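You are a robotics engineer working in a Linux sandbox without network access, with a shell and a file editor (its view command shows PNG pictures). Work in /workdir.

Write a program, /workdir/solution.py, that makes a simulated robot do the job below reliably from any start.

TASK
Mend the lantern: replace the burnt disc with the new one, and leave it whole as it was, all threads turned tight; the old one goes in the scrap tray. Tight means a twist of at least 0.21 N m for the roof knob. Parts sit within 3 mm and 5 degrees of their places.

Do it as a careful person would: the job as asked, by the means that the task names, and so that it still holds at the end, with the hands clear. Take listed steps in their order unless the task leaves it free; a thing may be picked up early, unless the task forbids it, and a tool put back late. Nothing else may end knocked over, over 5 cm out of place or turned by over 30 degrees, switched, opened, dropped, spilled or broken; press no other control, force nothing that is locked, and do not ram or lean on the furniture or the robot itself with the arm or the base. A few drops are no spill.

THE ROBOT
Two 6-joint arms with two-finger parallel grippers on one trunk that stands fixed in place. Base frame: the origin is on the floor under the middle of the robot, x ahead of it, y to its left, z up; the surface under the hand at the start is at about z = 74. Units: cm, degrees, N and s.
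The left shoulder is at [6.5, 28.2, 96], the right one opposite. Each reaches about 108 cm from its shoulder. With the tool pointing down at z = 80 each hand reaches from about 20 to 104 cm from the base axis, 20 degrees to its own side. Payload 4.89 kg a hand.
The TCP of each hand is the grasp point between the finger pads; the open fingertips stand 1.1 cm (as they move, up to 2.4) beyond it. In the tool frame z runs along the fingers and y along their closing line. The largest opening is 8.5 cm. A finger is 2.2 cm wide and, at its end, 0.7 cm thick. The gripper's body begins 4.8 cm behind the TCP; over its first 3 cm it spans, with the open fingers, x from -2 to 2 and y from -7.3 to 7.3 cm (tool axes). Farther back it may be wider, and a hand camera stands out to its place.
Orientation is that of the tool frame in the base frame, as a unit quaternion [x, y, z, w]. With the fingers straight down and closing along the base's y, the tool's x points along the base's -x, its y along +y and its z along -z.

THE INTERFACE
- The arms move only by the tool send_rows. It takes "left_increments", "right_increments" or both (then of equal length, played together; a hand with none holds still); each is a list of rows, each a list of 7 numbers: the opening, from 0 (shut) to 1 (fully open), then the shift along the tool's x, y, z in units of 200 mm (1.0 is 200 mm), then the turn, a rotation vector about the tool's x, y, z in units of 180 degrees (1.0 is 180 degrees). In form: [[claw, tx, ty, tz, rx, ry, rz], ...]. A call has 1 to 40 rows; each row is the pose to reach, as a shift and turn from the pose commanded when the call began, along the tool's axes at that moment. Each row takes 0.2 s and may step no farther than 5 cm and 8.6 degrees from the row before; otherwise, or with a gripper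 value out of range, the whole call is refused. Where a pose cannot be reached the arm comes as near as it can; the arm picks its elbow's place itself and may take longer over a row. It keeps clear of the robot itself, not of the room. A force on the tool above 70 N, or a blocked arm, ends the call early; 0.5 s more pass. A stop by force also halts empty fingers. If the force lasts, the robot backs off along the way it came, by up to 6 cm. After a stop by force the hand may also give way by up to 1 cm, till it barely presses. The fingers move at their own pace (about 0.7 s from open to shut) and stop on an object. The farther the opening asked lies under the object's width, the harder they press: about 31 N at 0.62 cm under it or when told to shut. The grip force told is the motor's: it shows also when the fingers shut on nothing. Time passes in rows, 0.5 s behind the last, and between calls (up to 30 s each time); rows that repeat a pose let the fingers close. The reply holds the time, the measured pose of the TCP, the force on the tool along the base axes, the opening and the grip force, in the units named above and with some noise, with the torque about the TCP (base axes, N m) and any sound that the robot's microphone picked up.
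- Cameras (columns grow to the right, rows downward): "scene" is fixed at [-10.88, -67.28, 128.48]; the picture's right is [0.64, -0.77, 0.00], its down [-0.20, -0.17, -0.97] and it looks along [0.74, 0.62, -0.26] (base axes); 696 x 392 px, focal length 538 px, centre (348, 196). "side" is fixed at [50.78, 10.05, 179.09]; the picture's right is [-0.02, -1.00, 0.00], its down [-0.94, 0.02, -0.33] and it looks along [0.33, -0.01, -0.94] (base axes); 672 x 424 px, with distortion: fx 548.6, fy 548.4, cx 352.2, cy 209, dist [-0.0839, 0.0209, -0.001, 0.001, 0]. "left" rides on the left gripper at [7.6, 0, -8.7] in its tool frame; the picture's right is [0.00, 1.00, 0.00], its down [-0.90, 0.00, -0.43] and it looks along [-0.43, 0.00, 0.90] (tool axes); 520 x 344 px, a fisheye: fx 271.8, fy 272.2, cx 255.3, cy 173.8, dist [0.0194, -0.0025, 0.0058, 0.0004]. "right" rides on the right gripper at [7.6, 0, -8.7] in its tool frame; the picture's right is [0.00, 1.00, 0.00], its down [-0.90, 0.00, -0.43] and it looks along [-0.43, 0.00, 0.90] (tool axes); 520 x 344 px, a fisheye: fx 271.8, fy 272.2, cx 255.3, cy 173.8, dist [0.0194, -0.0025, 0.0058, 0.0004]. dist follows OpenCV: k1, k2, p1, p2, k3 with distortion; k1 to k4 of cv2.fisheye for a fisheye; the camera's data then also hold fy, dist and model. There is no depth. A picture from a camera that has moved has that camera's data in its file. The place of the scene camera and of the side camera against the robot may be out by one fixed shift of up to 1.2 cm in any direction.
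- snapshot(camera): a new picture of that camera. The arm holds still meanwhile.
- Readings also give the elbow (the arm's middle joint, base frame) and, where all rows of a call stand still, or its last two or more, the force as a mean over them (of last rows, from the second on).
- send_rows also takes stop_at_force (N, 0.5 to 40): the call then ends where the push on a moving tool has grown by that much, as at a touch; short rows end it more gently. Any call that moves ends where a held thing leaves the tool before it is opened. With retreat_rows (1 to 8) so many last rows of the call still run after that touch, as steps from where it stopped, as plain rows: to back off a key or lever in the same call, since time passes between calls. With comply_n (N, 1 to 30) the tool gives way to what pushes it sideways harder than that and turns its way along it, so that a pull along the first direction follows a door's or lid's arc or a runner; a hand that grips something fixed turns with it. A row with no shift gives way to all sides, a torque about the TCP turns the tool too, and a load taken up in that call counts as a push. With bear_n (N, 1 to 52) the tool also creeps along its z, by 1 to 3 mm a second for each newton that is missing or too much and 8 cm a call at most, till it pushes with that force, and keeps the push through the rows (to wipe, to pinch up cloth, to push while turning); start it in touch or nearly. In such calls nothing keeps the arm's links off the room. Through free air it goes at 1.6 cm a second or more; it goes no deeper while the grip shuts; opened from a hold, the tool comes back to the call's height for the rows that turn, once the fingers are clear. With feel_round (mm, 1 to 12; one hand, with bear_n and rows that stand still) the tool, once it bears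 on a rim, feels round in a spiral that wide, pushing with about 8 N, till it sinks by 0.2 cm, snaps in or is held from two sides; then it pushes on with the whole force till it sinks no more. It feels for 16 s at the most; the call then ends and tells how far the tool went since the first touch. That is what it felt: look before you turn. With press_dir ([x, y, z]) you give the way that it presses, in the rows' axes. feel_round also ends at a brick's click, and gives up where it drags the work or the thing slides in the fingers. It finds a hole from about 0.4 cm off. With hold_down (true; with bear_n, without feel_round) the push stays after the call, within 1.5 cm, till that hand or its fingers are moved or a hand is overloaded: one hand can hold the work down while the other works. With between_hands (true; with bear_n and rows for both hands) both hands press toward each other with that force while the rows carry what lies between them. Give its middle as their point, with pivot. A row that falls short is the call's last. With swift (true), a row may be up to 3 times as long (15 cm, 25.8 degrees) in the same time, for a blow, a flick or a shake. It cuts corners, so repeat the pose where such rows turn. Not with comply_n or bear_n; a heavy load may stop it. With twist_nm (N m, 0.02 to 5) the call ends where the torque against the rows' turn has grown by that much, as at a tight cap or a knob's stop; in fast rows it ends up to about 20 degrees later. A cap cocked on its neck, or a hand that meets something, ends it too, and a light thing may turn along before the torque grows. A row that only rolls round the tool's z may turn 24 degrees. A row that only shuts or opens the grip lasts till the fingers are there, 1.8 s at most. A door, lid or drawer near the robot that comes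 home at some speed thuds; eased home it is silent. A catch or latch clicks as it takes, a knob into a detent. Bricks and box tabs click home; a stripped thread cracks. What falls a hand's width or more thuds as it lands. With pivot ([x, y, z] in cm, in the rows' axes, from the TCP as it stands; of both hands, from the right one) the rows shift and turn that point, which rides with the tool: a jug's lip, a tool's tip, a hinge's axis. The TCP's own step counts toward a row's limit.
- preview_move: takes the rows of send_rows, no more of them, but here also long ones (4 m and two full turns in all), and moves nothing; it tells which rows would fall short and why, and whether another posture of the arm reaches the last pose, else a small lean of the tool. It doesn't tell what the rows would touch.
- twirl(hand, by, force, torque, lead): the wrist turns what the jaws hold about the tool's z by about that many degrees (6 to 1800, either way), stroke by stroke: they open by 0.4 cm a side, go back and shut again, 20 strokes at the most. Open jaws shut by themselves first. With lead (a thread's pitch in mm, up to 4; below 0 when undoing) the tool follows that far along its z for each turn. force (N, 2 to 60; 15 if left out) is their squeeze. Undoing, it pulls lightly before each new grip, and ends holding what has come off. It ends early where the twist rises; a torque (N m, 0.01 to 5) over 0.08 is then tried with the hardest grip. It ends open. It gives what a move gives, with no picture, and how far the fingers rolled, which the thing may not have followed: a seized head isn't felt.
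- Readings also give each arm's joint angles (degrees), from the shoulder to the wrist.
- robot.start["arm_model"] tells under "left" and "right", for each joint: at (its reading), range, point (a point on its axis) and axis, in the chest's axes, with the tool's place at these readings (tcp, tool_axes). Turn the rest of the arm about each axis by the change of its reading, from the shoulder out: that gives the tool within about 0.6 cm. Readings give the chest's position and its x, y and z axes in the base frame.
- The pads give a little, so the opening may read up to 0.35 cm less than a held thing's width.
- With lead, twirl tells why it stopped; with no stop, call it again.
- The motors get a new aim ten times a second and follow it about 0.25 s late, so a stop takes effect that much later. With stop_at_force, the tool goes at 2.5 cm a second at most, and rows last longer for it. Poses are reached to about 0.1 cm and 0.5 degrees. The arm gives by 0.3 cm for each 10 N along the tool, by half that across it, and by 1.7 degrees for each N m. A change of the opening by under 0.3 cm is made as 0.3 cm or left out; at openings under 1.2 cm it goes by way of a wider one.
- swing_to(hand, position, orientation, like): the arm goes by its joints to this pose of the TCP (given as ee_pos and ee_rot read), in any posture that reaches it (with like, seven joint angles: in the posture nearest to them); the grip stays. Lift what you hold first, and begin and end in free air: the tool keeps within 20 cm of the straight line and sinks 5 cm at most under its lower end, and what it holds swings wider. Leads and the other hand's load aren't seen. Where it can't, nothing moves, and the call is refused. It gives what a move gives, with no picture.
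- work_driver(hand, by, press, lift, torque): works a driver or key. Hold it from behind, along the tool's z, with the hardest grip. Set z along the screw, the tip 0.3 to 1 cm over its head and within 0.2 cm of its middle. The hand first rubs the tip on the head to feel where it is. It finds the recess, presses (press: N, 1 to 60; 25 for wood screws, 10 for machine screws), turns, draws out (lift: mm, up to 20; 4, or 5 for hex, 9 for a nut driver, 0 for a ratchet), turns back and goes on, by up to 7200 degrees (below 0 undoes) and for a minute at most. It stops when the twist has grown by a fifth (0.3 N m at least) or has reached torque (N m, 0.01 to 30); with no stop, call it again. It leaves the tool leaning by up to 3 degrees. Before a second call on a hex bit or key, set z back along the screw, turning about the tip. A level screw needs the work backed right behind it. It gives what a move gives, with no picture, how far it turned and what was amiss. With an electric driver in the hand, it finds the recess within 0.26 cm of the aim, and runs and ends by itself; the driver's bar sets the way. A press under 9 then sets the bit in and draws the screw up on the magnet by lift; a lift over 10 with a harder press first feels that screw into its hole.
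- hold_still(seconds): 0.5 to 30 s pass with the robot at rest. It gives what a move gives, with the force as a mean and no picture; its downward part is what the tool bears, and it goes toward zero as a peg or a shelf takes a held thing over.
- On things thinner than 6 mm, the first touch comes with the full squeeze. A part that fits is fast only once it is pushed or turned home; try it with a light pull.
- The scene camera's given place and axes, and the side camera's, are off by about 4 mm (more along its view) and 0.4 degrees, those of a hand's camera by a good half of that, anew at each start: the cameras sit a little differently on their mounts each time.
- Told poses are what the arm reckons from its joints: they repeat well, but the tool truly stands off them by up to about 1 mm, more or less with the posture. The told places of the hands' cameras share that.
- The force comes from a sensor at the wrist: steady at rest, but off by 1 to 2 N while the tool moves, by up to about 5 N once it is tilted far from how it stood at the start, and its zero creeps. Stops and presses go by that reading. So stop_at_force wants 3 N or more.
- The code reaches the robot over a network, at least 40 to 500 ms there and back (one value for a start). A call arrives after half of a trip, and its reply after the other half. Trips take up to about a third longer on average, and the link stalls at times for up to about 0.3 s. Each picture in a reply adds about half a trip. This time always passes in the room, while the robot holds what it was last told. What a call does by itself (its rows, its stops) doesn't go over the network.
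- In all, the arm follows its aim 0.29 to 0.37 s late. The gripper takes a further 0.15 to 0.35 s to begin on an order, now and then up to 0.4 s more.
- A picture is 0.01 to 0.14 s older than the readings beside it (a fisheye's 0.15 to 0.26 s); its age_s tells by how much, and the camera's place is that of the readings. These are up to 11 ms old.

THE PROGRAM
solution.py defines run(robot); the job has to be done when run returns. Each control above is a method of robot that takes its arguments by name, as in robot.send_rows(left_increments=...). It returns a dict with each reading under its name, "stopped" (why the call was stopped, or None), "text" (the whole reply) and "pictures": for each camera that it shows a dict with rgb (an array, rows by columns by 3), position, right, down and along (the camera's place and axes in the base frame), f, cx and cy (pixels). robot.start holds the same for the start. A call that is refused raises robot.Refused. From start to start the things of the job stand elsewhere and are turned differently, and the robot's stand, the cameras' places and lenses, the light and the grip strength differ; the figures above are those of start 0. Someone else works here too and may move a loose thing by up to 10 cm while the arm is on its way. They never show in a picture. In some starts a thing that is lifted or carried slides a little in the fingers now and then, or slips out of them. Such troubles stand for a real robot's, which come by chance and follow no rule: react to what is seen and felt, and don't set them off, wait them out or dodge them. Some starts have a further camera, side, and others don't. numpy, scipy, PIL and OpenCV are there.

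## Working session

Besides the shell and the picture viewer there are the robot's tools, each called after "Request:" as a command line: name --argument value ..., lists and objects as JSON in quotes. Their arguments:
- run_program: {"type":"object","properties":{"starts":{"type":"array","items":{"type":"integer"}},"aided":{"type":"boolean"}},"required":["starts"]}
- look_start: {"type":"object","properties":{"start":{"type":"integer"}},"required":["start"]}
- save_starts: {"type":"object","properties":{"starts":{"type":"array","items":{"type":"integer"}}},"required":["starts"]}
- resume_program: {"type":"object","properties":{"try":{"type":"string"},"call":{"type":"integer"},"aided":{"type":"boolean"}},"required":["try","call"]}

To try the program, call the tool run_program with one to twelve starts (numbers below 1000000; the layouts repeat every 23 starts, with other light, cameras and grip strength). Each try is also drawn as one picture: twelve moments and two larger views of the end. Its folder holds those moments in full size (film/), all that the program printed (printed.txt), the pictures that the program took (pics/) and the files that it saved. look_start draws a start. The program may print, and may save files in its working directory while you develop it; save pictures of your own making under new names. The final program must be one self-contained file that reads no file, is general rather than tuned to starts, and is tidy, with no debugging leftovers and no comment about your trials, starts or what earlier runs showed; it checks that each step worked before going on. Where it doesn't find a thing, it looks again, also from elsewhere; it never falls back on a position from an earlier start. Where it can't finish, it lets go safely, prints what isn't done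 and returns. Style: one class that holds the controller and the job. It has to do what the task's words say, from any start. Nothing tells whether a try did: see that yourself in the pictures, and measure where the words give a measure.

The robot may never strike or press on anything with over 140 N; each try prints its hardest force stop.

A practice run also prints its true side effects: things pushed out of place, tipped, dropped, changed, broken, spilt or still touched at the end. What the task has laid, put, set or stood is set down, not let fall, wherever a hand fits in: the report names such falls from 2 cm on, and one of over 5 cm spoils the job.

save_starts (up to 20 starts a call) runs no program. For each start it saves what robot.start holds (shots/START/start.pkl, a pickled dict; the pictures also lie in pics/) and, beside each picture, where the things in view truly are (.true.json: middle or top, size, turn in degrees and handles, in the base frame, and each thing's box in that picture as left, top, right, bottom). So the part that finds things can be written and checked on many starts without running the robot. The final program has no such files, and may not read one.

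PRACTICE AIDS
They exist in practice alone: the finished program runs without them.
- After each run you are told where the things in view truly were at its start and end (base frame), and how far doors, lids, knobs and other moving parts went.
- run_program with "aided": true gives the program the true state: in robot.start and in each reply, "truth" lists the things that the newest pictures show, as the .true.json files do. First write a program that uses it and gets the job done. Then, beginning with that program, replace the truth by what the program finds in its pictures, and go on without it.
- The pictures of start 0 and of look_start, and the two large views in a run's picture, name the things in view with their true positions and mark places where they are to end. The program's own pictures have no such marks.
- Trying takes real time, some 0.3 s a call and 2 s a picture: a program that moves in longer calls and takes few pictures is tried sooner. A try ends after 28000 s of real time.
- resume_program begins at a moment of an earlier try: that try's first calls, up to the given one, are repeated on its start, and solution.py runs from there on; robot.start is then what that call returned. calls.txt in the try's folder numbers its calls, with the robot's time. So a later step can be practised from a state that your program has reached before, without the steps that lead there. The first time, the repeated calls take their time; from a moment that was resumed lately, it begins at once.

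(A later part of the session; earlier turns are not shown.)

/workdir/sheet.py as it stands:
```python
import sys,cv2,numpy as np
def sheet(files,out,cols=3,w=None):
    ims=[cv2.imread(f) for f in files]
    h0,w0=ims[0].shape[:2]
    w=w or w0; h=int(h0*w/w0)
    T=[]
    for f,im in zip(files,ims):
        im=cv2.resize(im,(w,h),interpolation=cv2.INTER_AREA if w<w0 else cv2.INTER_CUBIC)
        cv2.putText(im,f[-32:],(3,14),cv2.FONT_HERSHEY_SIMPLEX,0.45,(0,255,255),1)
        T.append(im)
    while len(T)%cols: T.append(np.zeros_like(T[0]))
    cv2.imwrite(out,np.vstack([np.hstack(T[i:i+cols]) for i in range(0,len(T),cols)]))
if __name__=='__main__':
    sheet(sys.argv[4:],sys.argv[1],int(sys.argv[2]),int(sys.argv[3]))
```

Request:
run_program --starts '[1,4,5,6]' --aided true

```text
start 1: the program ran to its end; ended at 756 s after 273 calls; force stops 0; side effects: none; picture: runs/011_start1/film.png
truly, at the start (base frame, cm): new disc middle [63.7, 18.1, 74.9], turned -159.0 degrees; large louvre middle [86.0, 20.0, 81.1], turned -90.0 degrees; medium louvre middle [86.0, 20.0, 83.7], turned -90.0 degrees; lantern globe middle [86.0, 20.0, 83.0], turned -90.0 degrees; lantern roof middle [86.0, 20.0, 89.1], turned -90.0 degrees; roof knob middle [86.0, 20.0, 91.5], turned -90.0 degrees; burnt disc middle [86.0, 20.0, 78.9], turned -90.0 degrees; scrap tray top [91.0, -18.5, 74.4], turned -90.0 degrees
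truly, at the end (base frame, cm): new disc middle [86.1, 19.9, 78.9], turned -164.0 degrees; large louvre middle [86.1, 19.9, 81.1], turned -90.0 degrees; medium louvre middle [86.0, 20.0, 83.7], turned -88.0 degrees; small louvre middle [86.1, 20.0, 86.3], turned -90.0 degrees; lantern globe middle [86.1, 20.0, 83.0], turned -88.0 degrees; lantern roof middle [86.0, 20.0, 89.1], turned -89.0 degrees; roof knob middle [86.0, 20.0, 91.5], turned -74.0 degrees; burnt disc middle [91.5, -18.6, 75.3], turned -89.0 degrees; scrap tray top [91.0, -18.5, 74.4], turned -90.0 degrees
 False at [85.98 19.88 93.06] F [-1.1, 2.4, 0.3] Tz 0.04 w 2.97
 246  680.3     roll(310.00) -> False at [85.94 19.79 93.06] F [1.0, -0.6, 0.6] Tz 0.0 w 4.59
      !247 send_rows stopped in row 16 (left hand): the torque grew by the amount asked; the commanded pose is now the measured one []
 247  685.1     roll(-310.00, -0.11) -> True at [86.01 19.88 92.95] F [1.0, 0.1, 0.7] Tz -0.22 w 2.97
      !248 twirl the twist at the wrist rose to the torque asked for ['fingers rolled: 0.0', 'strokes: 2', 'stopped: the twist at the wrist rose to the torque asked for']
 248  698.6   tighten() -> None at [85.99 19.88 92.95] F [1.1, -1.0, 1.3] Tz -0.01 w 4.48
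 249  700.2   grip(4.80) -> 
 251  701.7   check_seat(knob) -> [-0.06 -0.04 -0.12 -0.86  1.02] TRUE [86.0, 20.0] foot 90.4 zc-h/2 90.40 yaw -74.0 tilt 0
 251  701.7 scrap(burnt disc) [left]
 253  707.4     grip(8.50) -> 
 254  707.4   locate_tray() -> [ 91.1  -18.77  74.  ] {'name': 'scrap tray', 'centre': [91.0, -18.5, 76.7], 'size': [18.0, 18.0, 5.5], 'yaw': -90.0, 'tilt': 0, 'foot_top_z': [74.0, 79.5], 'n': 254}
 254  707.4   fetch(right, burnt disc, 0) [left]
 254  707.4     find(burnt disc) [left]
 256  711.2       grip(8.50) -> 
                  search burnt disc near [66.06  0.02 74.  ] -> [66.09 -0.01 74.1 ] [0.92] (0.5s)
 257  711.2     find(burnt disc) -> [66.09 -0.01 74.  ] mounted False TRUE [66.2, 0.1] foot 74.0 zc-h/2 74.00 yaw -90.0 tilt 0
 258  716.4     take(burnt disc, yaw30/lean0) [right]
 260  722.8       grip(4.50) -> 
                  search burnt disc near [66.09 -0.01 74.  ] -> [65.79 -0.08 74.37] [0.9] (0.0s)
 262  728.0       probe([65.79 -0.08 76.83], 6) -> False at [65.82 -0.07 76.89] F [0.4, -1.2, 0.2] Tz 0.04 w 4.51
 263  729.6       grip(0) ->  at [65.83 -0.07 76.89] F [0.3, -1.1, 0.0] Tz 0.04 w 2.48
 264  732.8       probe([65.79 -0.08 79.83], 15) -> False at [65.8  -0.07 79.87] F [-0.3, -1.3, -2.1] Tz 0.01 w 2.48
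 266  737.0   align([ 91.1  -18.77  81.7 ], yaw30/lean0) -> foot [ 91.1  -18.7   82.06] d_offset [ 0.01 -0.   -0.3 ] up [0.08 0.28] TRUE [91.4, -18.5] foot 81.6 zc-h/2 81.70 yaw -89.0 tilt 0
 267  744.4     probe([ 91.1  -18.77  76.23], 4) -> True at [ 91.17 -18.74  77.29] F [0.3, -0.9, 0.5] Tz 0.0 w 2.48
 267  744.4   lower([ 91.1  -18.77  74.4 ]) -> 0.36 at [ 91.17 -18.74  77.29] F [0.3, -0.9, 0.5] Tz 0.0 w 2.48
 268  746.1   grip(4.30) -> 
 271  751.7   grip(8.50) -> 
              search burnt disc near [ 91.1  -18.77  74.4 ] -> [ 91.04 -18.58  74.5 ] [0.98] (0.0s)

start 4: the program ran to its end; ended at 755 s after 264 calls; force stops 0; side effects: none; picture: runs/011_start4/film.png
truly, at the start (base frame, cm): new disc middle [92.6, -5.1, 74.9], turned -170.0 degrees; large louvre middle [86.0, 15.0, 81.1], turned -90.0 degrees; medium louvre middle [86.0, 15.0, 83.7], turned -90.0 degrees; small louvre middle [86.0, 15.0, 86.3], turned -90.0 degrees; lantern globe middle [86.0, 15.0, 83.0], turned -90.0 degrees; lantern roof middle [86.0, 15.0, 89.1], turned -90.0 degrees; roof knob middle [86.0, 15.0, 91.5], turned -90.0 degrees; burnt disc middle [86.0, 15.0, 78.9], turned -90.0 degrees; scrap tray top [91.0, -23.5, 74.4], turned -90.0 degrees
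truly, at the end (base frame, cm): new disc middle [86.1, 15.0, 78.9], turned -168.0 degrees; large louvre middle [85.9, 15.0, 81.1], turned -77.0 degrees; medium louvre middle [85.9, 14.9, 83.7], turned -76.0 degrees; small louvre middle [86.0, 15.0, 86.3], turned -76.0 degrees; lantern globe middle [86.1, 15.0, 83.0], turned -89.0 degrees; lantern roof middle [85.9, 15.1, 89.1], turned -89.0 degrees; roof knob middle [86.0, 15.0, 91.5], turned -77.0 degrees; burnt disc middle [91.2, -23.6, 75.3], turned -85.0 degrees; scrap tray top [91.0, -23.5, 74.4], turned -90.0 degrees
 -> False at [86.04 15.05 93.06] F [-4.0, 1.9, 0.0] Tz 0.03 w 2.96
 237  670.5     roll(310.00) -> False at [86.09 14.98 93.09] F [0.3, -0.1, -0.4] Tz 0.0 w 4.6
      !238 send_rows stopped in row 16 (left hand): the torque grew by the amount asked; the commanded pose is now the measured one []
 238  675.2     roll(-310.00, -0.11) -> True at [86.04 15.09 92.99] F [-0.2, 0.1, -0.4] Tz -0.17 w 2.96
      !239 twirl the twist at the wrist rose to the torque asked for ['fingers rolled: 8.0', 'strokes: 2', 'stopped: the twist at the wrist rose to the torque asked for']
 239  698.2   tighten() -> None at [86.06 15.08 92.97] F [0.5, 0.2, -0.6] Tz -0.01 w 4.48
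 240  699.9   grip(4.80) -> 
 242  701.4   check_seat(knob) -> [-0.03 -0.01 -0.03  0.96 -0.46] TRUE [86.0, 15.0] foot 90.4 zc-h/2 90.40 yaw -77.0 tilt 0
 242  701.4 scrap(burnt disc) [left]
 244  706.8     grip(8.50) -> 
 245  706.8   locate_tray() -> [ 91.17 -23.58  74.  ] {'name': 'scrap tray', 'centre': [91.0, -23.5, 76.7], 'size': [18.0, 18.0, 5.5], 'yaw': -90.0, 'tilt': 0, 'foot_top_z': [74.0, 79.5], 'n': 245}
 245  706.8   fetch(right, burnt disc, 0) [left]
 245  706.8     find(burnt disc) [left]
 247  710.8       grip(8.50) -> 
                  search burnt disc near [65.94  0.06 74.  ] -> [65.95  0.07 74.11] [0.89] (0.5s)
 248  710.8     find(burnt disc) -> [65.95  0.07 74.  ] mounted False TRUE [66.0, 0.0] foot 74.0 zc-h/2 74.00 yaw -90.0 tilt 0
 249  716.1     take(burnt disc, yaw28/lean0) [right]
 251  722.8       grip(4.50) -> 
                  search burnt disc near [65.95  0.07 74.  ] -> [65.86  0.14 73.99] [0.91] (0.0s)
 253  727.5       probe([65.86  0.14 76.83], 6) -> False at [65.74  0.15 76.8 ] F [0.4, 1.6, 0.5] Tz 0.02 w 4.52
 254  729.0       grip(0) ->  at [65.75  0.13 76.81] F [0.5, 1.5, 0.4] Tz 0.03 w 2.4
 255  732.2       probe([65.86  0.14 79.83], 15) -> False at [65.74  0.11 79.8 ] F [0.2, 1.8, -0.7] Tz 0.04 w 2.4
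 257  736.2   align([ 91.17 -23.58  81.7 ], yaw28/lean0) -> foot [ 91.24 -23.46  81.69] d_offset [-0.17  0.   -0.02] up [0.17 0.26] TRUE [91.3, -23.4] foot 81.7 zc-h/2 81.70 yaw -85.0 tilt 0
 258  743.9     probe([ 91.02 -23.66  76.51], 4) -> True at [ 91.04 -23.65  77.22] F [-0.5, 1.4, 1.7] Tz 0.04 w 2.4
 258  743.9   lower([ 91.17 -23.58  74.4 ]) -> 0.01 at [ 91.04 -23.65  77.22] F [-0.5, 1.4, 1.7] Tz 0.04 w 2.4
 259  745.3   grip(4.30) -> 
 262  751.0   grip(8.50) -> 
              search burnt disc near [ 91.17 -23.58  74.4 ] -> [ 91.03 -23.49  74.39] [0.98] (0.0s)

start 5: the program ran to its end; ended at 66 s after 32 calls; force stops 0; side effects: none; picture: runs/011_start5/film.png
truly, at the start (base frame, cm): new disc middle [90.8, -1.2, 74.9], turned 136.0 degrees; large louvre middle [86.0, 15.0, 81.1], turned -90.0 degrees; medium louvre middle [86.0, 15.0, 83.7], turned -90.0 degrees; lantern globe middle [86.0, 15.0, 83.0], turned -90.0 degrees; lantern roof middle [86.0, 15.0, 89.1], turned -90.0 degrees; roof knob middle [86.0, 15.0, 91.5], turned -90.0 degrees; burnt disc middle [86.0, 15.0, 78.9], turned -90.0 degrees; scrap tray top [91.0, -23.5, 74.4], turned -90.0 degrees
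truly, at the end (base frame, cm): new disc middle [90.8, -1.2, 74.9], turned 136.0 degrees; large louvre middle [86.0, 15.0, 81.1], turned -90.0 degrees; medium louvre middle [86.0, 15.0, 83.7], turned -90.0 degrees; small louvre middle [86.0, 15.0, 86.3], turned -90.0 degrees; lantern globe middle [86.0, 15.0, 83.0], turned -90.0 degrees; lantern roof middle [86.0, 15.0, 89.1], turned -90.0 degrees; roof knob middle [86.0, 15.0, 91.5], turned -90.0 degrees; burnt disc middle [86.0, 15.0, 78.9], turned -90.0 degrees; scrap tray top [91.0, -23.5, 74.4], turned -90.0 degrees
50) -> 
              search roof near [88.  12.  87.8] -> None  (0.8s)
  16   32.3   grip(8.50) -> 
              search roof near [ 62.  -22.   87.8] -> None  (0.8s)
  19   40.7   grip(8.50) -> 
              search roof near [84.  50.  87.8] -> None  (0.7s)
  22   46.4   grip(8.50) -> 
              search roof near [62.  75.  87.8] -> None  (0.7s)
  26   54.9   grip(8.50) -> 
              search roof near [ 80.  -45.   87.8] -> None  (0.9s)
  30   64.0   grip(8.50) -> 
              search roof near [86.  72.  87.8] -> None  (0.9s)
the lantern was not found; trying again
  31   64.0 recover() [left]
Traceback (most recent call last):
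  File "solution.py", line 824, in attempt
    return step(*parts)
  File "solution.py", line 884, in g
    try: out = f(job, *a, **k)
               ~^^^^^^^^^^^^^^
  File "solution.py", line 517, in survey
    need(self.rod is not None, "the lantern was not found")
    ~~~~^^^^^^^^^^^^^^^^^^^^^^^^^^^^^^^^^^^^^^^^^^^^^^^^^^^
  File "solution.py", line 355, in need
    raise RuntimeError(trouble)
RuntimeError: the lantern was not found

During handling of the above exception, another exception occurred:

Traceback (most recent call last):
  File "solution.py", line 922, in run
    job.run()
    ~~~~~~~^^
  File "solution.py", line 839, in run
    self.attempt(*step)
    ~~~~~~~~~~~~^^^^^^^
  File "solution.py", line 909, in _att
    return _attempt(job, step, *parts)
  File "solution.py", line 827, in attempt
    self.recover()
    ~~~~~~~~~~~~^^
  File "solution.py", line 884, in g
    try: out = f(job, *a, **k)
               ~^^^^^^^^^^^^^^
  File "solution.py", line 816, in recover
    self.grip(max(self.width(), 4.3))
    ~~~~~~~~~^^^^^^^^^^^^^^^^^^^^^^^^
  File "solution.py", line 884, in g
    try: out = f(job, *a, **k)
               ~^^^^^^^^^^^^^^
  File "solution.py", line 430, in grip
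    self.send([self.aim[self.hand]])
    ~~~~~~~~~^^^^^^^^^^^^^^^^^^^^^^^
  File "solution.py", line 389, in send
    self.reading = self.robot.send_rows(**{self.hand + "_increments": rows}, **options)
                   ~~~~~~~~~~~~~~~~~~~~^^^^^^^^^^^^^^^^^^^^^^^^^^^^^^^^^^^^^^^^^^^^^^^^
  File "solution.py", line 860, in call
    rep = getattr(s.r, name)(**kw); s.n += 1; s.see(rep)
Refused: 1.0011764705882353 is not a number from 0 to 1

start 6: the program ran to its end; ended at 739 s after 265 calls; force stops 0; side effects: none; picture: runs/011_start6/film.png
truly, at the start (base frame, cm): new disc middle [97.7, 7.1, 74.9], turned -92.0 degrees; large louvre middle [86.0, 25.0, 81.1], turned -90.0 degrees; medium louvre middle [86.0, 25.0, 83.7], turned -90.0 degrees; lantern globe middle [86.0, 25.0, 83.0], turned -90.0 degrees; lantern roof middle [86.0, 25.0, 89.1], turned -90.0 degrees; roof knob middle [86.0, 25.0, 91.5], turned -90.0 degrees; burnt disc middle [86.0, 25.0, 78.9], turned -90.0 degrees; scrap tray top [91.0, -13.5, 74.4], turned -90.0 degrees
truly, at the end (base frame, cm): new disc middle [86.1, 25.0, 78.9], turned -115.0 degrees; large louvre middle [86.1, 25.0, 81.1], turned -90.0 degrees; medium louvre middle [86.1, 25.0, 83.7], turned -90.0 degrees; small louvre middle [86.0, 25.0, 86.3], turned -90.0 degrees; lantern globe middle [86.1, 25.0, 83.0], turned -89.0 degrees; lantern roof middle [85.9, 25.0, 89.1], turned -90.0 degrees; roof knob middle [86.0, 25.0, 91.5], turned -69.0 degrees; burnt disc middle [91.0, -13.6, 75.3], turned -90.0 degrees; scrap tray top [91.0, -13.5, 74.4], turned -90.0 degrees
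.98 24.99 93.13] F [0.5, -0.7, -0.2] Tz -0.01 w 2.97
 238  654.6     roll(310.00) -> False at [85.93 24.99 93.14] F [-0.8, -0.8, -0.2] Tz -0.01 w 4.59
      !239 send_rows stopped in row 15 (left hand): the torque grew by the amount asked; the commanded pose is now the measured one []
 239  660.6     roll(-310.00, -0.11) -> True at [85.98 24.96 93.07] F [-0.6, -0.1, 0.7] Tz -0.16 w 2.97
      !240 twirl the twist at the wrist rose to the torque asked for ['fingers rolled: 8.0', 'strokes: 2', 'stopped: the twist at the wrist rose to the torque asked for']
 240  682.9   tighten() -> None at [85.95 24.96 93.04] F [-0.2, -1.3, 0.3] Tz 0.01 w 4.51
 241  684.5   grip(4.80) -> 
 243  685.9   check_seat(knob) -> [-0.04 -0.01  0.06  1.1  -0.14] TRUE [86.0, 25.0] foot 90.4 zc-h/2 90.40 yaw -69.0 tilt 0
 243  685.9 scrap(burnt disc) [left]
 245  691.2     grip(8.50) -> 
 246  691.2   locate_tray() -> [ 91.15 -13.61  74.  ] {'name': 'scrap tray', 'centre': [91.0, -13.5, 76.7], 'size': [18.0, 18.0, 5.5], 'yaw': -90.0, 'tilt': 0, 'foot_top_z': [74.0, 79.5], 'n': 246}
 246  691.2   fetch(right, burnt disc, 0) [left]
 246  691.2     find(burnt disc) [left]
 248  694.7       grip(8.50) -> 
                  search burnt disc near [66.09  0.04 74.  ] -> [66.07  0.02 74.1 ] [0.9] (0.5s)
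 249  694.7     find(burnt disc) -> [66.07  0.02 74.  ] mounted False TRUE [66.1, 0.1] foot 74.0 zc-h/2 74.00 yaw -90.0 tilt 0
 250  699.9     take(burnt disc, yaw33/lean0) [right]
 252  706.3       grip(4.50) -> 
                  search burnt disc near [66.07  0.02 74.  ] -> [66.24  0.01 74.09] [0.9] (0.0s)
 254  711.2       probe([66.24  0.01 76.83], 6) -> False at [66.23  0.05 76.85] F [0.9, -0.6, -0.3] Tz 0.0 w 4.51
 255  712.8       grip(0) ->  at [66.22  0.05 76.84] F [0.9, -0.9, -0.2] Tz -0.02 w 2.52
 256  715.9       probe([66.24  0.01 79.83], 15) -> False at [66.27  0.02 79.82] F [0.9, -0.9, -2.0] Tz -0.02 w 2.52
 258  719.9   align([ 91.15 -13.61  81.7 ], yaw33/lean0) -> foot [ 91.24 -13.61  81.81] d_offset [-0.02 -0.   -0.12] up [-0.04  0.39] TRUE [91.2, -13.7] foot 81.7 zc-h/2 81.70 yaw -90.0 tilt 0
 259  727.4     probe([ 91.14 -13.62  76.4 ], 4) -> True at [ 91.1  -13.57  77.24] F [0.9, -0.2, -0.1] Tz 0.0 w 2.52
 259  727.4   lower([ 91.15 -13.61  74.4 ]) -> 0.14 at [ 91.1  -13.57  77.24] F [0.9, -0.2, -0.1] Tz 0.0 w 2.52
 260  728.8   grip(4.30) -> 
 263  734.5   grip(8.50) -> 
              search burnt disc near [ 91.15 -13.61  74.4 ] -> [ 91.18 -13.91  74.4 ] [0.96] (0.0s)
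```

```bash
cd /workdir && head -20 runs/011_start5/printed.txt | cut -c1-200; for s in 1 4 6; do echo == $s; grep -E 'again|survey\(\) ->|calibrate\(\) ->|feel|align|check_seat|find\(.*->|!' runs/011_start$s/printed.txt | cut -c1-200; done
```

```text
   2    5.5 survey() [left]
   4    8.8   grip(8.50) -> 
              search roof near [66.  48.  87.8] -> None  (0.9s)
              search new disc near [66. 48. 74.] -> None  (0.4s)
   7   15.1   grip(8.50) -> 
              search roof near [70.  14.  87.8] -> None  (0.8s)
              search new disc near [70. 14. 74.] -> [90.62 -1.26 73.85] [0.94] (0.4s)
  10   20.7   grip(8.50) -> 
              search roof near [ 84.  -20.   87.8] -> None  (0.8s)
  13   26.1   grip(8.50) -> 
              search roof near [88.  12.  87.8] -> None  (0.8s)
  16   32.3   grip(8.50) -> 
              search roof near [ 62.  -22.   87.8] -> None  (0.8s)
  19   40.7   grip(8.50) -> 
              search roof near [84.  50.  87.8] -> None  (0.7s)
  22   46.4   grip(8.50) -> 
              search roof near [62.  75.  87.8] -> None  (0.7s)
  26   54.9   grip(8.50) -> 
              search roof near [ 80.  -45.   87.8] -> None  (0.9s)
  30   64.0   grip(8.50) -> 
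== 1
  11   18.5 survey() -> rod [85.64 19.84 74.  ] new [63.74 17.87 73.8 ] tray [ 90.72 -19.27  74.  ] TRUE [63.7, 18.1] foot 74.0 zc-h/2 74.00 yaw -159.0 tilt 0
  19   32.6 calibrate() -> rod [85.96 19.86 74.  ] mount [ 0.25  0.19 -0.62 -0.01 -0.2  -0.03] TRUE [86.0, 20.0] foot 87.8 zc-h/2 87.80 yaw -90.0 tilt 0
  53  129.6     align([76.  44.  76.5], yaw-6/lean0) -> foot [76.3  44.01 76.23] d_offset [-0.27 -0.    0.32] up [ 1.81 -0.07] TRUE [76.0, 44.2] foot 76.5 zc-h/2 76.50 yaw 152.0 tilt 0
  63  157.8     align([63.  49.  76.5], yaw-6/lean0) -> foot [63.09 49.09 76.58] d_offset [-0.    0.   -0.03] up [ 0.23 -0.15] TRUE [63.1, 49.2] foot 76.6 zc-h/2 76.60 yaw -90.0 tilt 0
  73  191.2     align([89.  44.  76.5], yaw84/lean0) -> foot [88.9  44.1  76.46] d_offset [-0.06  0.12 -0.04] up [ 0.4  -0.14] TRUE [89.0, 44.2] foot 76.4 zc-h/2 76.45 yaw -89.0 tilt 0
  83  223.4     align([71.  35.  76.5], yaw-6/lean28) -> foot [70.97 35.04 76.51] d_offset [ 0.05 -0.    0.  ] up [-0.24 -0.53] TRUE [71.1, 35.1] foot 76.5 zc-h/2 76.50 yaw -90.0 tilt 0
  93  259.1     align([79.  56.  76.5], yaw-6/lean28) -> foot [78.78 56.02 76.5 ] d_offset [ 0.09  0.   -0.02] up [ 0.42 -0.74] TRUE [78.8, 56.1] foot 76.4 zc-h/2 76.50 yaw -90.0 tilt 0
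 103  295.9     align([69.  67.  76.5], yaw-6/lean28) -> foot [69.05 67.05 76.52] d_offset [ 0.07  0.   -0.04] up [-0.17 -0.25] TRUE [69.1, 67.1] foot 76.5 zc-h/2 76.50 yaw -90.0 tilt 0
 113  331.6     align([66.   0.  76.5], yaw-6/lean37) -> foot [66.   -0.01 76.55] d_offset [ 0.04 -0.    0.01] up [-0.2  -0.18] TRUE [66.1, 0.1] foot 76.5 zc-h/2 76.50 yaw -90.0 tilt 0
 119  342.4     find(new disc) -> [63.67 18.   74.  ] mounted False TRUE [63.7, 18.1] foot 74.0 zc-h/2 74.00 yaw -159.0 tilt 0
 127  361.2   align([85.96 19.86 93.6 ], yaw-6/lean37) -> foot [85.93 19.92 93.6 ] d_offset [ 0.  0. -0.] up [-0.37 -0.67] TRUE [86.0, 20.0] foot 93.5 zc-h/2 93.60 yaw -164.0 tilt 1
 129  377.2   feel() -> None at [85.04 19.98 84.88] F [1.7, -0.7, -1.2] Tz 0.01 w 2.4
 133  385.4   check_seat(new disc) -> [ 0.    0.06  0.03  0.19 -0.84] TRUE [86.1, 19.9] foot 78.0 zc-h/2 78.00 yaw -164.0 tilt 0
 136  391.7     find(large louvre) -> [69.12 66.99 74.  ] mounted False TRUE [69.1, 67.1] foot 74.0 zc-h/2 74.00 yaw -90.0 tilt 0
the large louvre is no longer where it was seen; trying again
 144  403.2     find(large louvre) -> [75.54 72.07 74.  ] mounted False TRUE [75.5, 72.2] foot 74.0 zc-h/2 74.00 yaw -90.0 tilt 0
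 152  424.7   align([85.96 19.86 93.6 ], yaw-6/lean28) -> foot [85.88 19.77 93.62] d_offset [ 0.02 -0.   -0.08] up [-0.47 -0.7 ] TRUE [86.0, 19.9] foot 93.6 zc-h/2 93.60 yaw -90.0 tilt 0
 156  436.9   check_seat(large louvre) -> [ 0.04  0.01 -0.01  0.22  0.21] TRUE [86.1, 19.9] foot 79.8 zc-h/2 79.80 yaw -90.0 tilt 0
 159  442.5     find(medium louvre) -> [78.95 56.   74.  ] mounted False TRUE [78.9, 56.1] foot 74.0 zc-h/2 74.00 yaw -89.0 tilt 0
 167  461.8   align([85.96 19.86 93.6 ], yaw-6/lean28) -> foot [85.87 19.8  93.6 ] d_offset [ 0.03 -0.    0.  ] up [ 0.27 -0.23] TRUE [86.0, 19.9] foot 93.6 zc-h/2 93.60 yaw -89.0 tilt 0
      !169 send_rows stopped in row 3 (left hand): it sank and bears again, or is held from two sides; the commanded pose is now the measured one ['the left tool went since the first touch: [-0.03, 0.
 169  473.9   feel() -> None at [85.16 19.94 86.24] F [1.6, -0.1, 0.2] Tz -0.02 w 2.35
 173  478.5   check_seat(medium louvre) -> [ 0.03  0.02 -0.03  0.1   0.18] TRUE [86.0, 20.0] foot 82.4 zc-h/2 82.40 yaw -89.0 tilt 0
 176  483.0     find(small louvre) -> [71.12 35.05 74.  ] mounted False TRUE [71.1, 35.1] foot 74.0 zc-h/2 74.00 yaw -90.0 tilt 0
 184  501.7   align([85.96 19.86 93.6 ], yaw-6/lean28) -> foot [85.87 19.86 93.67] d_offset [ 0.07 -0.   -0.12] up [0.31 0.25] TRUE [86.0, 20.0] foot 93.6 zc-h/2 93.60 yaw -90.0 tilt 0
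 188  513.3   check_seat(small louvre) -> [ 0.08  0.04 -0.01  0.11  0.35] TRUE [86.1, 20.0] foot 85.0 zc-h/2 85.00 yaw -90.0 tilt 0
 191  518.3     find(globe) -> [89.01 44.   74.  ] mounted False TRUE [89.0, 44.1] foot 74.0 zc-h/2 73.95 yaw -89.0 tilt 0
 199  538.4   align([85.96 19.86 93.6 ], yaw84/lean0) -> foot [85.93 19.89 93.54] d_offset [-0.12  0.08  0.01] up [ 0.35 -0.06] TRUE [86.0, 20.0] foot 93.5 zc-h/2 93.55 yaw -88.0 tilt 0
 203  550.6   check_seat(globe) -> [ 0.01 -0.1  -0.01 -0.72  0.71] TRUE [86.1, 20.0] foot 78.3 zc-h/2 78.25 yaw -88.0 tilt 0
 206  556.2     find(roof) -> [63.15 49.13 74.  ] mounted False TRUE [63.1, 49.2] foot 74.0 zc-h/2 74.00 yaw -90.0 tilt 0
 214  575.8   align([85.96 19.86 93.6 ], yaw-6/lean0) -> foot [86.11 19.76 93.52] d_offset [-0.18  0.    0.14] up [-2.72  0.12] TRUE [85.9, 19.9] foot 93.6 zc-h/2 93.60 yaw -89.0 tilt 0
      !216 send_rows stopped in row 3 (left hand): it sank and bears again, or is held from two sides; the commanded pose is now the measured one ['the left tool went since the first touch: [0.07, 0.0
 216  584.6   feel() -> None at [85.94 19.91 91.59] F [1.2, -0.4, -0.8] Tz 0.01 w 2.97
 220  588.8   check_seat(roof) -> [-0.04  0.05 -0.08  0.14  0.3 ] TRUE [86.0, 20.0] foot 87.8 zc-h/2 87.80 yaw -89.0 tilt 0
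 223  593.5     find(knob) -> [75.74 44.03 74.  ] mounted False TRUE [75.8, 44.1] foot 74.0 zc-h/2 74.00 yaw 152.0 tilt 0
 231  613.4     align([85.96 19.86 93.6 ], yaw149/lean0) -> foot [85.87 19.91 93.61] d_offset [-0.03 -0.   -0.04] up [ 0.09 -0.27] TRUE [85.9, 20.0] foot 93.6 zc-h/2 93.60 yaw -54.0 tilt 0
      !247 send_rows stopped in row 16 (left hand): the torque grew by the amount asked; the commanded pose is now the measured one []
      !248 twirl the twist at the wrist rose to the torque asked for ['fingers rolled: 0.0', 'strokes: 2', 'stopped: the twist at the wrist rose to the torque asked for']
 251  701.7   check_seat(knob) -> [-0.06 -0.04 -0.12 -0.86  1.02] TRUE [86.0, 20.0] foot 90.4 zc-h/2 90.40 yaw -74.0 tilt 0
 257  711.2     find(burnt disc) -> [66.09 -0.01 74.  ] mounted False TRUE [66.2, 0.1] foot 74.0 zc-h/2 74.00 yaw -90.0 tilt 0
 266  737.0   align([ 91.1  -18.77  81.7 ], yaw30/lean0) -> foot [ 91.1  -18.7   82.06] d_offset [ 0.01 -0.   -0.3 ] up [0.08 0.28] TRUE [91.4, -18.5] foot 81.6 zc-h/2 81.70 yaw -89.0 tilt 0
== 4
  11   20.4 survey() -> rod [86.05 14.75 74.  ] new [92.1  -5.18 73.88] tray [ 90.8  -23.76  74.  ] TRUE [92.6, -5.1] foot 74.0 zc-h/2 74.00 yaw -170.0 tilt 0
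  19   35.2 calibrate() -> rod [85.97 15.03 74.  ] mount [ 0.05 -0.01 -0.45  0.28 -0.24  0.12] TRUE [86.0, 15.0] foot 87.8 zc-h/2 87.80 yaw -90.0 tilt 0
  53  134.7     align([76.  39.  76.5], yaw-10/lean0) -> foot [76.29 38.95 76.16] d_offset [-0.29 -0.    0.35] up [ 2.31 -0.33] TRUE [76.0, 39.0] foot 76.5 zc-h/2 76.50 yaw 149.0 tilt 0
  63  163.7     align([76.  53.  76.5], yaw-10/lean0) -> foot [76.07 52.97 76.4 ] d_offset [-0.08 -0.    0.03] up [ 0.16 -0.17] TRUE [76.2, 53.0] foot 76.4 zc-h/2 76.40 yaw -90.0 tilt 0
  73  197.5     align([66.  31.  76.5], yaw80/lean0) -> foot [65.99 31.17 76.37] d_offset [-0.14  0.08  0.03] up [ 0.28 -0.2 ] TRUE [66.1, 31.1] foot 76.4 zc-h/2 76.45 yaw -89.0 tilt 0
  83  229.8     align([86.  37.  76.5], yaw-10/lean28) -> foot [85.87 37.   76.37] d_offset [ 0.17 -0.    0.04] up [ 0.32 -0.03] TRUE [86.0, 36.9] foot 76.4 zc-h/2 76.40 yaw -90.0 tilt 0
  93  265.0     align([60.  46.  76.5], yaw-10/lean28) -> foot [59.89 46.09 76.38] d_offset [ 0.12 -0.    0.04] up [-0.02 -0.23] TRUE [60.1, 46.1] foot 76.4 zc-h/2 76.40 yaw -90.0 tilt 1
 103  300.8     align([94.  49.  76.5], yaw-10/lean28) -> foot [93.88 49.06 76.48] d_offset [ 0.1  -0.   -0.02] up [-0.42  0.17] TRUE [94.0, 49.0] foot 76.5 zc-h/2 76.50 yaw -89.0 tilt 1
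 113  336.6     align([66.   0.  76.5], yaw-10/lean37) -> foot [65.93  0.11 76.42] d_offset [ 0.04 -0.    0.08] up [-0.14 -0.1 ] TRUE [66.0, 0.1] foot 76.5 zc-h/2 76.50 yaw -90.0 tilt 0
 119  348.3     find(new disc) -> [92.6  -5.07 74.  ] mounted False TRUE [92.6, -5.1] foot 74.0 zc-h/2 74.00 yaw -170.0 tilt 0
 127  367.1   align([85.97 15.03 93.6 ], yaw-10/lean37) -> foot [85.9  14.99 93.55] d_offset [ 0.09 -0.   -0.01] up [-0.32  0.16] TRUE [86.0, 14.9] foot 93.5 zc-h/2 93.60 yaw -168.0 tilt 0
 131  379.9   check_seat(new disc) -> [-0.04  0.   -0.   -0.05 -1.24] TRUE [86.1, 15.0] foot 78.0 zc-h/2 78.00 yaw -168.0 tilt 0
 134  385.4     find(large louvre) -> [94.02 49.01 74.  ] mounted False TRUE [94.2, 49.0] foot 74.0 zc-h/2 74.00 yaw -89.0 tilt 0
 142  405.3   align([85.97 15.03 93.6 ], yaw-10/lean28) -> foot [85.95 15.06 93.52] d_offset [ 0.08 -0.    0.08] up [-0.1   0.24] TRUE [86.0, 15.0] foot 93.5 zc-h/2 93.60 yaw -89.0 tilt 0
 146  417.8   check_seat(large louvre) -> [-0.16  0.09 -0.04  0.25  0.29] TRUE [85.9, 15.0] foot 79.8 zc-h/2 79.80 yaw -77.0 tilt 0
 149  424.3     find(medium louvre) -> [60.07 46.02 74.  ] mounted False TRUE [60.2, 46.0] foot 74.0 zc-h/2 74.00 yaw -89.0 tilt 0
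 157  444.6   align([85.97 15.03 93.6 ], yaw-10/lean28) -> foot [85.84 15.02 93.64] d_offset [ 0.03  0.   -0.03] up [-0.34 -0.7 ] TRUE [86.0, 15.0] foot 93.7 zc-h/2 93.70 yaw -89.0 tilt 0
 161  456.9   check_seat(medium louvre) -> [ 0.03 -0.04 -0.06  0.31  0.15] TRUE [86.0, 14.9] foot 82.4 zc-h/2 82.40 yaw -76.0 tilt 0
 164  462.2     find(small louvre) -> [86.12 37.   74.  ] mounted False TRUE [86.2, 36.9] foot 74.0 zc-h/2 74.00 yaw -89.0 tilt 0
 172  480.4   align([85.97 15.03 93.6 ], yaw-10/lean28) -> foot [85.91 15.05 93.49] d_offset [ 0.12 -0.    0.02] up [ 0.4  -0.31] TRUE [86.1, 15.0] foot 93.5 zc-h/2 93.50 yaw -89.0 tilt 0
      !174 send_rows stopped in row 3 (left hand): it sank and bears again, or is held from two sides; the commanded pose is now the measured one ['the left tool went since the first touch: [-0.05, 0.
 174  497.8   feel() -> None at [85.26 15.15 88.81] F [1.0, -1.5, 0.2] Tz 0.05 w 2.2
 178  502.6   check_seat(small louvre) -> [-0.11  0.07 -0.06  0.13  0.33] TRUE [86.0, 15.0] foot 85.0 zc-h/2 85.00 yaw -76.0 tilt 0
 181  507.4     find(globe) -> [66.03 31.08 74.  ] mounted False TRUE [66.1, 31.0] foot 74.0 zc-h/2 73.95 yaw -89.0 tilt 0
 189  527.6   align([85.97 15.03 93.6 ], yaw80/lean0) -> foot [85.78 15.04 93.46] d_offset [0.01 0.04 0.11] up [ 0.79 -0.18] TRUE [85.8, 15.0] foot 93.5 zc-h/2 93.55 yaw -89.0 tilt 0
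 193  539.9   check_seat(globe) -> [-0.01 -0.07 -0.07 -0.32  0.64] TRUE [86.1, 15.0] foot 78.3 zc-h/2 78.25 yaw -89.0 tilt 0
 196  545.8     find(roof) -> [76.12 53.14 74.  ] mounted False TRUE [76.1, 53.1] foot 74.0 zc-h/2 74.00 yaw -90.0 tilt 0
 204  565.8   align([85.97 15.03 93.6 ], yaw-10/lean0) -> foot [86.3  15.03 93.45] d_offset [-0.26  0.    0.21] up [-2.68  0.41] TRUE [86.1, 15.0] foot 93.6 zc-h/2 93.60 yaw -90.0 tilt 0
 208  575.2   check_seat(roof) -> [ 0.15  0.07 -0.35 -0.23 -1.52] TRUE [85.9, 15.1] foot 87.8 zc-h/2 87.80 yaw -89.0 tilt 0
 214  584.0     find(knob) -> [75.69 39.01 74.  ] mounted False TRUE [75.8, 39.0] foot 74.0 zc-h/2 74.00 yaw 149.0 tilt 0
 222  605.6     align([85.97 15.03 93.6 ], yaw145/lean0) -> foot [85.85 15.02 93.57] d_offset [-0.07 -0.    0.01] up [ 0.55 -0.18] TRUE [85.9, 15.0] foot 93.6 zc-h/2 93.60 yaw -57.0 tilt 1
      !238 send_rows stopped in row 16 (left hand): the torque grew by the amount asked; the commanded pose is now the measured one []
      !239 twirl the twist at the wrist rose to the torque asked for ['fingers rolled: 8.0', 'strokes: 2', 'stopped: the twist at the wrist rose to the torque asked for']
 242  701.4   check_seat(knob) -> [-0.03 -0.01 -0.03  0.96 -0.46] TRUE [86.0, 15.0] foot 90.4 zc-h/2 90.40 yaw -77.0 tilt 0
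 248  710.8     find(burnt disc) -> [65.95  0.07 74.  ] mounted False TRUE [66.0, 0.0] foot 74.0 zc-h/2 74.00 yaw -90.0 tilt 0
 257  736.2   align([ 91.17 -23.58  81.7 ], yaw28/lean0) -> foot [ 91.24 -23.46  81.69] d_offset [-0.17  0.   -0.02] up [0.17 0.26] TRUE [91.3, -23.4] foot 81.7 zc-h/2 81.70 yaw -85.0 tilt 0
== 6
  14   24.8 survey() -> rod [86.35 24.95 74.  ] new [97.77  6.93 73.98] tray [ 91.41 -13.64  74.  ] TRUE [97.7, 7.1] foot 74.0 zc-h/2 74.00 yaw -92.0 tilt 0
  22   40.5 calibrate() -> rod [85.96 24.97 74.  ] mount [-0.02 -0.24 -0.31  0.09 -0.04 -0.09] TRUE [86.0, 25.0] foot 87.8 zc-h/2 87.80 yaw -90.0 tilt 0
  56  136.5     align([76.  49.  76.5], yaw-3/lean0) -> foot [76.32 49.05 76.18] d_offset [-0.29  0.    0.33] up [2.2  0.22] TRUE [76.0, 49.1] foot 76.5 zc-h/2 76.50 yaw 155.0 tilt 0
  66  164.3     align([62.  50.  76.5], yaw-3/lean0) -> foot [62.08 50.03 76.44] d_offset [-0.07 -0.    0.06] up [0.3  0.07] TRUE [62.1, 50.1] foot 76.4 zc-h/2 76.40 yaw -90.0 tilt 0
  76  197.3     align([89.  49.  76.5], yaw87/lean0) -> foot [88.96 49.03 76.38] d_offset [-0.01  0.04  0.06] up [0.36 0.22] TRUE [89.0, 49.1] foot 76.4 zc-h/2 76.45 yaw -90.0 tilt 0
  86  229.7     align([78.  59.  76.5], yaw-3/lean28) -> foot [77.95 58.97 76.4 ] d_offset [ 0.1   0.   -0.04] up [-0.27 -0.19] TRUE [78.1, 59.0] foot 76.4 zc-h/2 76.40 yaw -90.0 tilt 0
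  96  264.2     align([66.  33.  76.5], yaw-3/lean28) -> foot [65.91 32.95 76.46] d_offset [ 0.03 -0.    0.05] up [-0.38 -0.3 ] TRUE [66.0, 33.0] foot 76.5 zc-h/2 76.50 yaw -90.0 tilt 0
 106  300.0     align([67.  68.  76.5], yaw-3/lean28) -> foot [67.06 68.06 76.58] d_offset [ 0.05  0.01 -0.05] up [ 0.08 -0.49] TRUE [67.1, 68.1] foot 76.5 zc-h/2 76.60 yaw -90.0 tilt 1
 116  336.3     align([66.   0.  76.5], yaw-3/lean37) -> foot [65.99  0.04 76.47] d_offset [ 0.07 -0.    0.05] up [-0.06  0.01] TRUE [66.1, 0.0] foot 76.4 zc-h/2 76.50 yaw -90.0 tilt 0
 122  347.3     find(new disc) -> [97.72  6.99 74.  ] mounted False TRUE [97.7, 7.1] foot 74.0 zc-h/2 74.00 yaw -92.0 tilt 0
 130  366.4   align([85.96 24.97 93.6 ], yaw-3/lean37) -> foot [85.96 24.93 93.61] d_offset [0.04 0.   0.02] up [ 0.14 -0.18] TRUE [86.0, 24.9] foot 93.6 zc-h/2 93.60 yaw -107.0 tilt 0
 134  378.9   check_seat(new disc) -> [-0.02 -0.02  0.05  0.17 -0.97] TRUE [86.1, 25.0] foot 78.0 zc-h/2 78.00 yaw -115.0 tilt 0
 137  385.2     find(large louvre) -> [67.06 67.9  74.  ] mounted False TRUE [67.1, 68.0] foot 74.0 zc-h/2 74.00 yaw -90.0 tilt 0
 145  404.9   align([85.96 24.97 93.6 ], yaw-3/lean28) -> foot [85.93 24.91 93.56] d_offset [0.03 0.   0.03] up [-0.39  0.22] TRUE [86.0, 25.0] foot 93.5 zc-h/2 93.60 yaw -90.0 tilt 0
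 149  417.3   check_seat(large louvre) -> [ 0.03 -0.01  0.02  0.09  0.28] TRUE [86.1, 25.0] foot 79.8 zc-h/2 79.80 yaw -90.0 tilt 0
 152  421.7     find(medium louvre) -> [66.07 32.99 74.  ] mounted False TRUE [66.1, 33.0] foot 74.0 zc-h/2 74.00 yaw -90.0 tilt 0
 160  440.9   align([85.96 24.97 93.6 ], yaw-3/lean28) -> foot [85.84 24.99 93.5 ] d_offset [0.11 0.   0.02] up [-0.1   0.08] TRUE [85.9, 25.0] foot 93.5 zc-h/2 93.50 yaw -90.0 tilt 0
 164  453.0   check_seat(medium louvre) -> [ 0.09  0.   -0.04  0.03  0.36] TRUE [86.1, 25.0] foot 82.4 zc-h/2 82.40 yaw -90.0 tilt 0
 167  458.2     find(small louvre) -> [78.05 58.95 74.  ] mounted False TRUE [78.1, 59.0] foot 74.0 zc-h/2 74.00 yaw -90.0 tilt 0
 175  477.8   align([85.96 24.97 93.6 ], yaw-3/lean28) -> foot [85.89 24.91 93.57] d_offset [ 0.05  0.   -0.05] up [-0.38  0.16] TRUE [86.0, 24.9] foot 93.5 zc-h/2 93.50 yaw -90.0 tilt 0
 179  489.4   check_seat(small louvre) -> [ 0.05 -0.   -0.05  0.    0.28] TRUE [86.0, 25.0] foot 85.0 zc-h/2 85.00 yaw -90.0 tilt 0
 182  494.0     find(globe) -> [89.03 49.08 74.  ] mounted False TRUE [89.0, 49.1] foot 74.0 zc-h/2 73.95 yaw -90.0 tilt 0
 190  513.5   align([85.96 24.97 93.6 ], yaw87/lean0) -> foot [85.82 25.02 93.58] d_offset [-0.11  0.1   0.03] up [0.65 0.01] TRUE [85.9, 25.0] foot 93.5 zc-h/2 93.55 yaw -89.0 tilt 0
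 194  525.5   check_seat(globe) -> [-0.12  0.04  0.03  0.31  1.41] TRUE [86.1, 25.0] foot 78.3 zc-h/2 78.25 yaw -89.0 tilt 0
 197  530.9     find(roof) -> [62.04 50.03 74.  ] mounted False TRUE [62.0, 50.1] foot 74.0 zc-h/2 74.00 yaw -90.0 tilt 0
 205  550.3   align([85.96 24.97 93.6 ], yaw-3/lean0) -> foot [86.15 25.01 93.4 ] d_offset [-0.19 -0.    0.18] up [-0.66  0.28] TRUE [86.0, 25.0] foot 93.6 zc-h/2 93.60 yaw -90.0 tilt 1
 209  559.2   check_seat(roof) -> [-0.07  0.01 -0.06  0.32  0.25] TRUE [85.9, 25.0] foot 87.8 zc-h/2 87.80 yaw -90.0 tilt 0
 215  567.1     find(knob) -> [75.74 48.99 74.  ] mounted False TRUE [75.8, 49.0] foot 74.0 zc-h/2 74.00 yaw 155.0 tilt 0
 223  588.9     align([85.96 24.97 93.6 ], yaw152/lean0) -> foot [85.93 24.97 93.69] d_offset [-0.01  0.   -0.01] up [ 0.76 -0.03] TRUE [85.9, 25.0] foot 93.6 zc-h/2 93.70 yaw -50.0 tilt 0
      !239 send_rows stopped in row 15 (left hand): the torque grew by the amount asked; the commanded pose is now the measured one []
      !240 twirl the twist at the wrist rose to the torque asked for ['fingers rolled: 8.0', 'strokes: 2', 'stopped: the twist at the wrist rose to the torque asked for']
 243  685.9   check_seat(knob) -> [-0.04 -0.01  0.06  1.1  -0.14] TRUE [86.0, 25.0] foot 90.4 zc-h/2 90.40 yaw -69.0 tilt 0
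 249  694.7     find(burnt disc) -> [66.07  0.02 74.  ] mounted False TRUE [66.1, 0.1] foot 74.0 zc-h/2 74.00 yaw -90.0 tilt 0
 258  719.9   align([ 91.15 -13.61  81.7 ], yaw33/lean0) -> foot [ 91.24 -13.61  81.81] d_offset [-0.02 -0.   -0.12] up [-0.04  0.39] TRUE [91.2, -13.7] foot 81.7 zc-h/2 81.70 yaw -90.0 tilt 0
```

```bash
cd /workdir && python3 sheet.py v/a.png 3 520 $(ls runs/011_start5/pics/*left.png runs/011_start5/pics/*right.png | sort | sed -n 3,8p)
```

```text
(no output)
```

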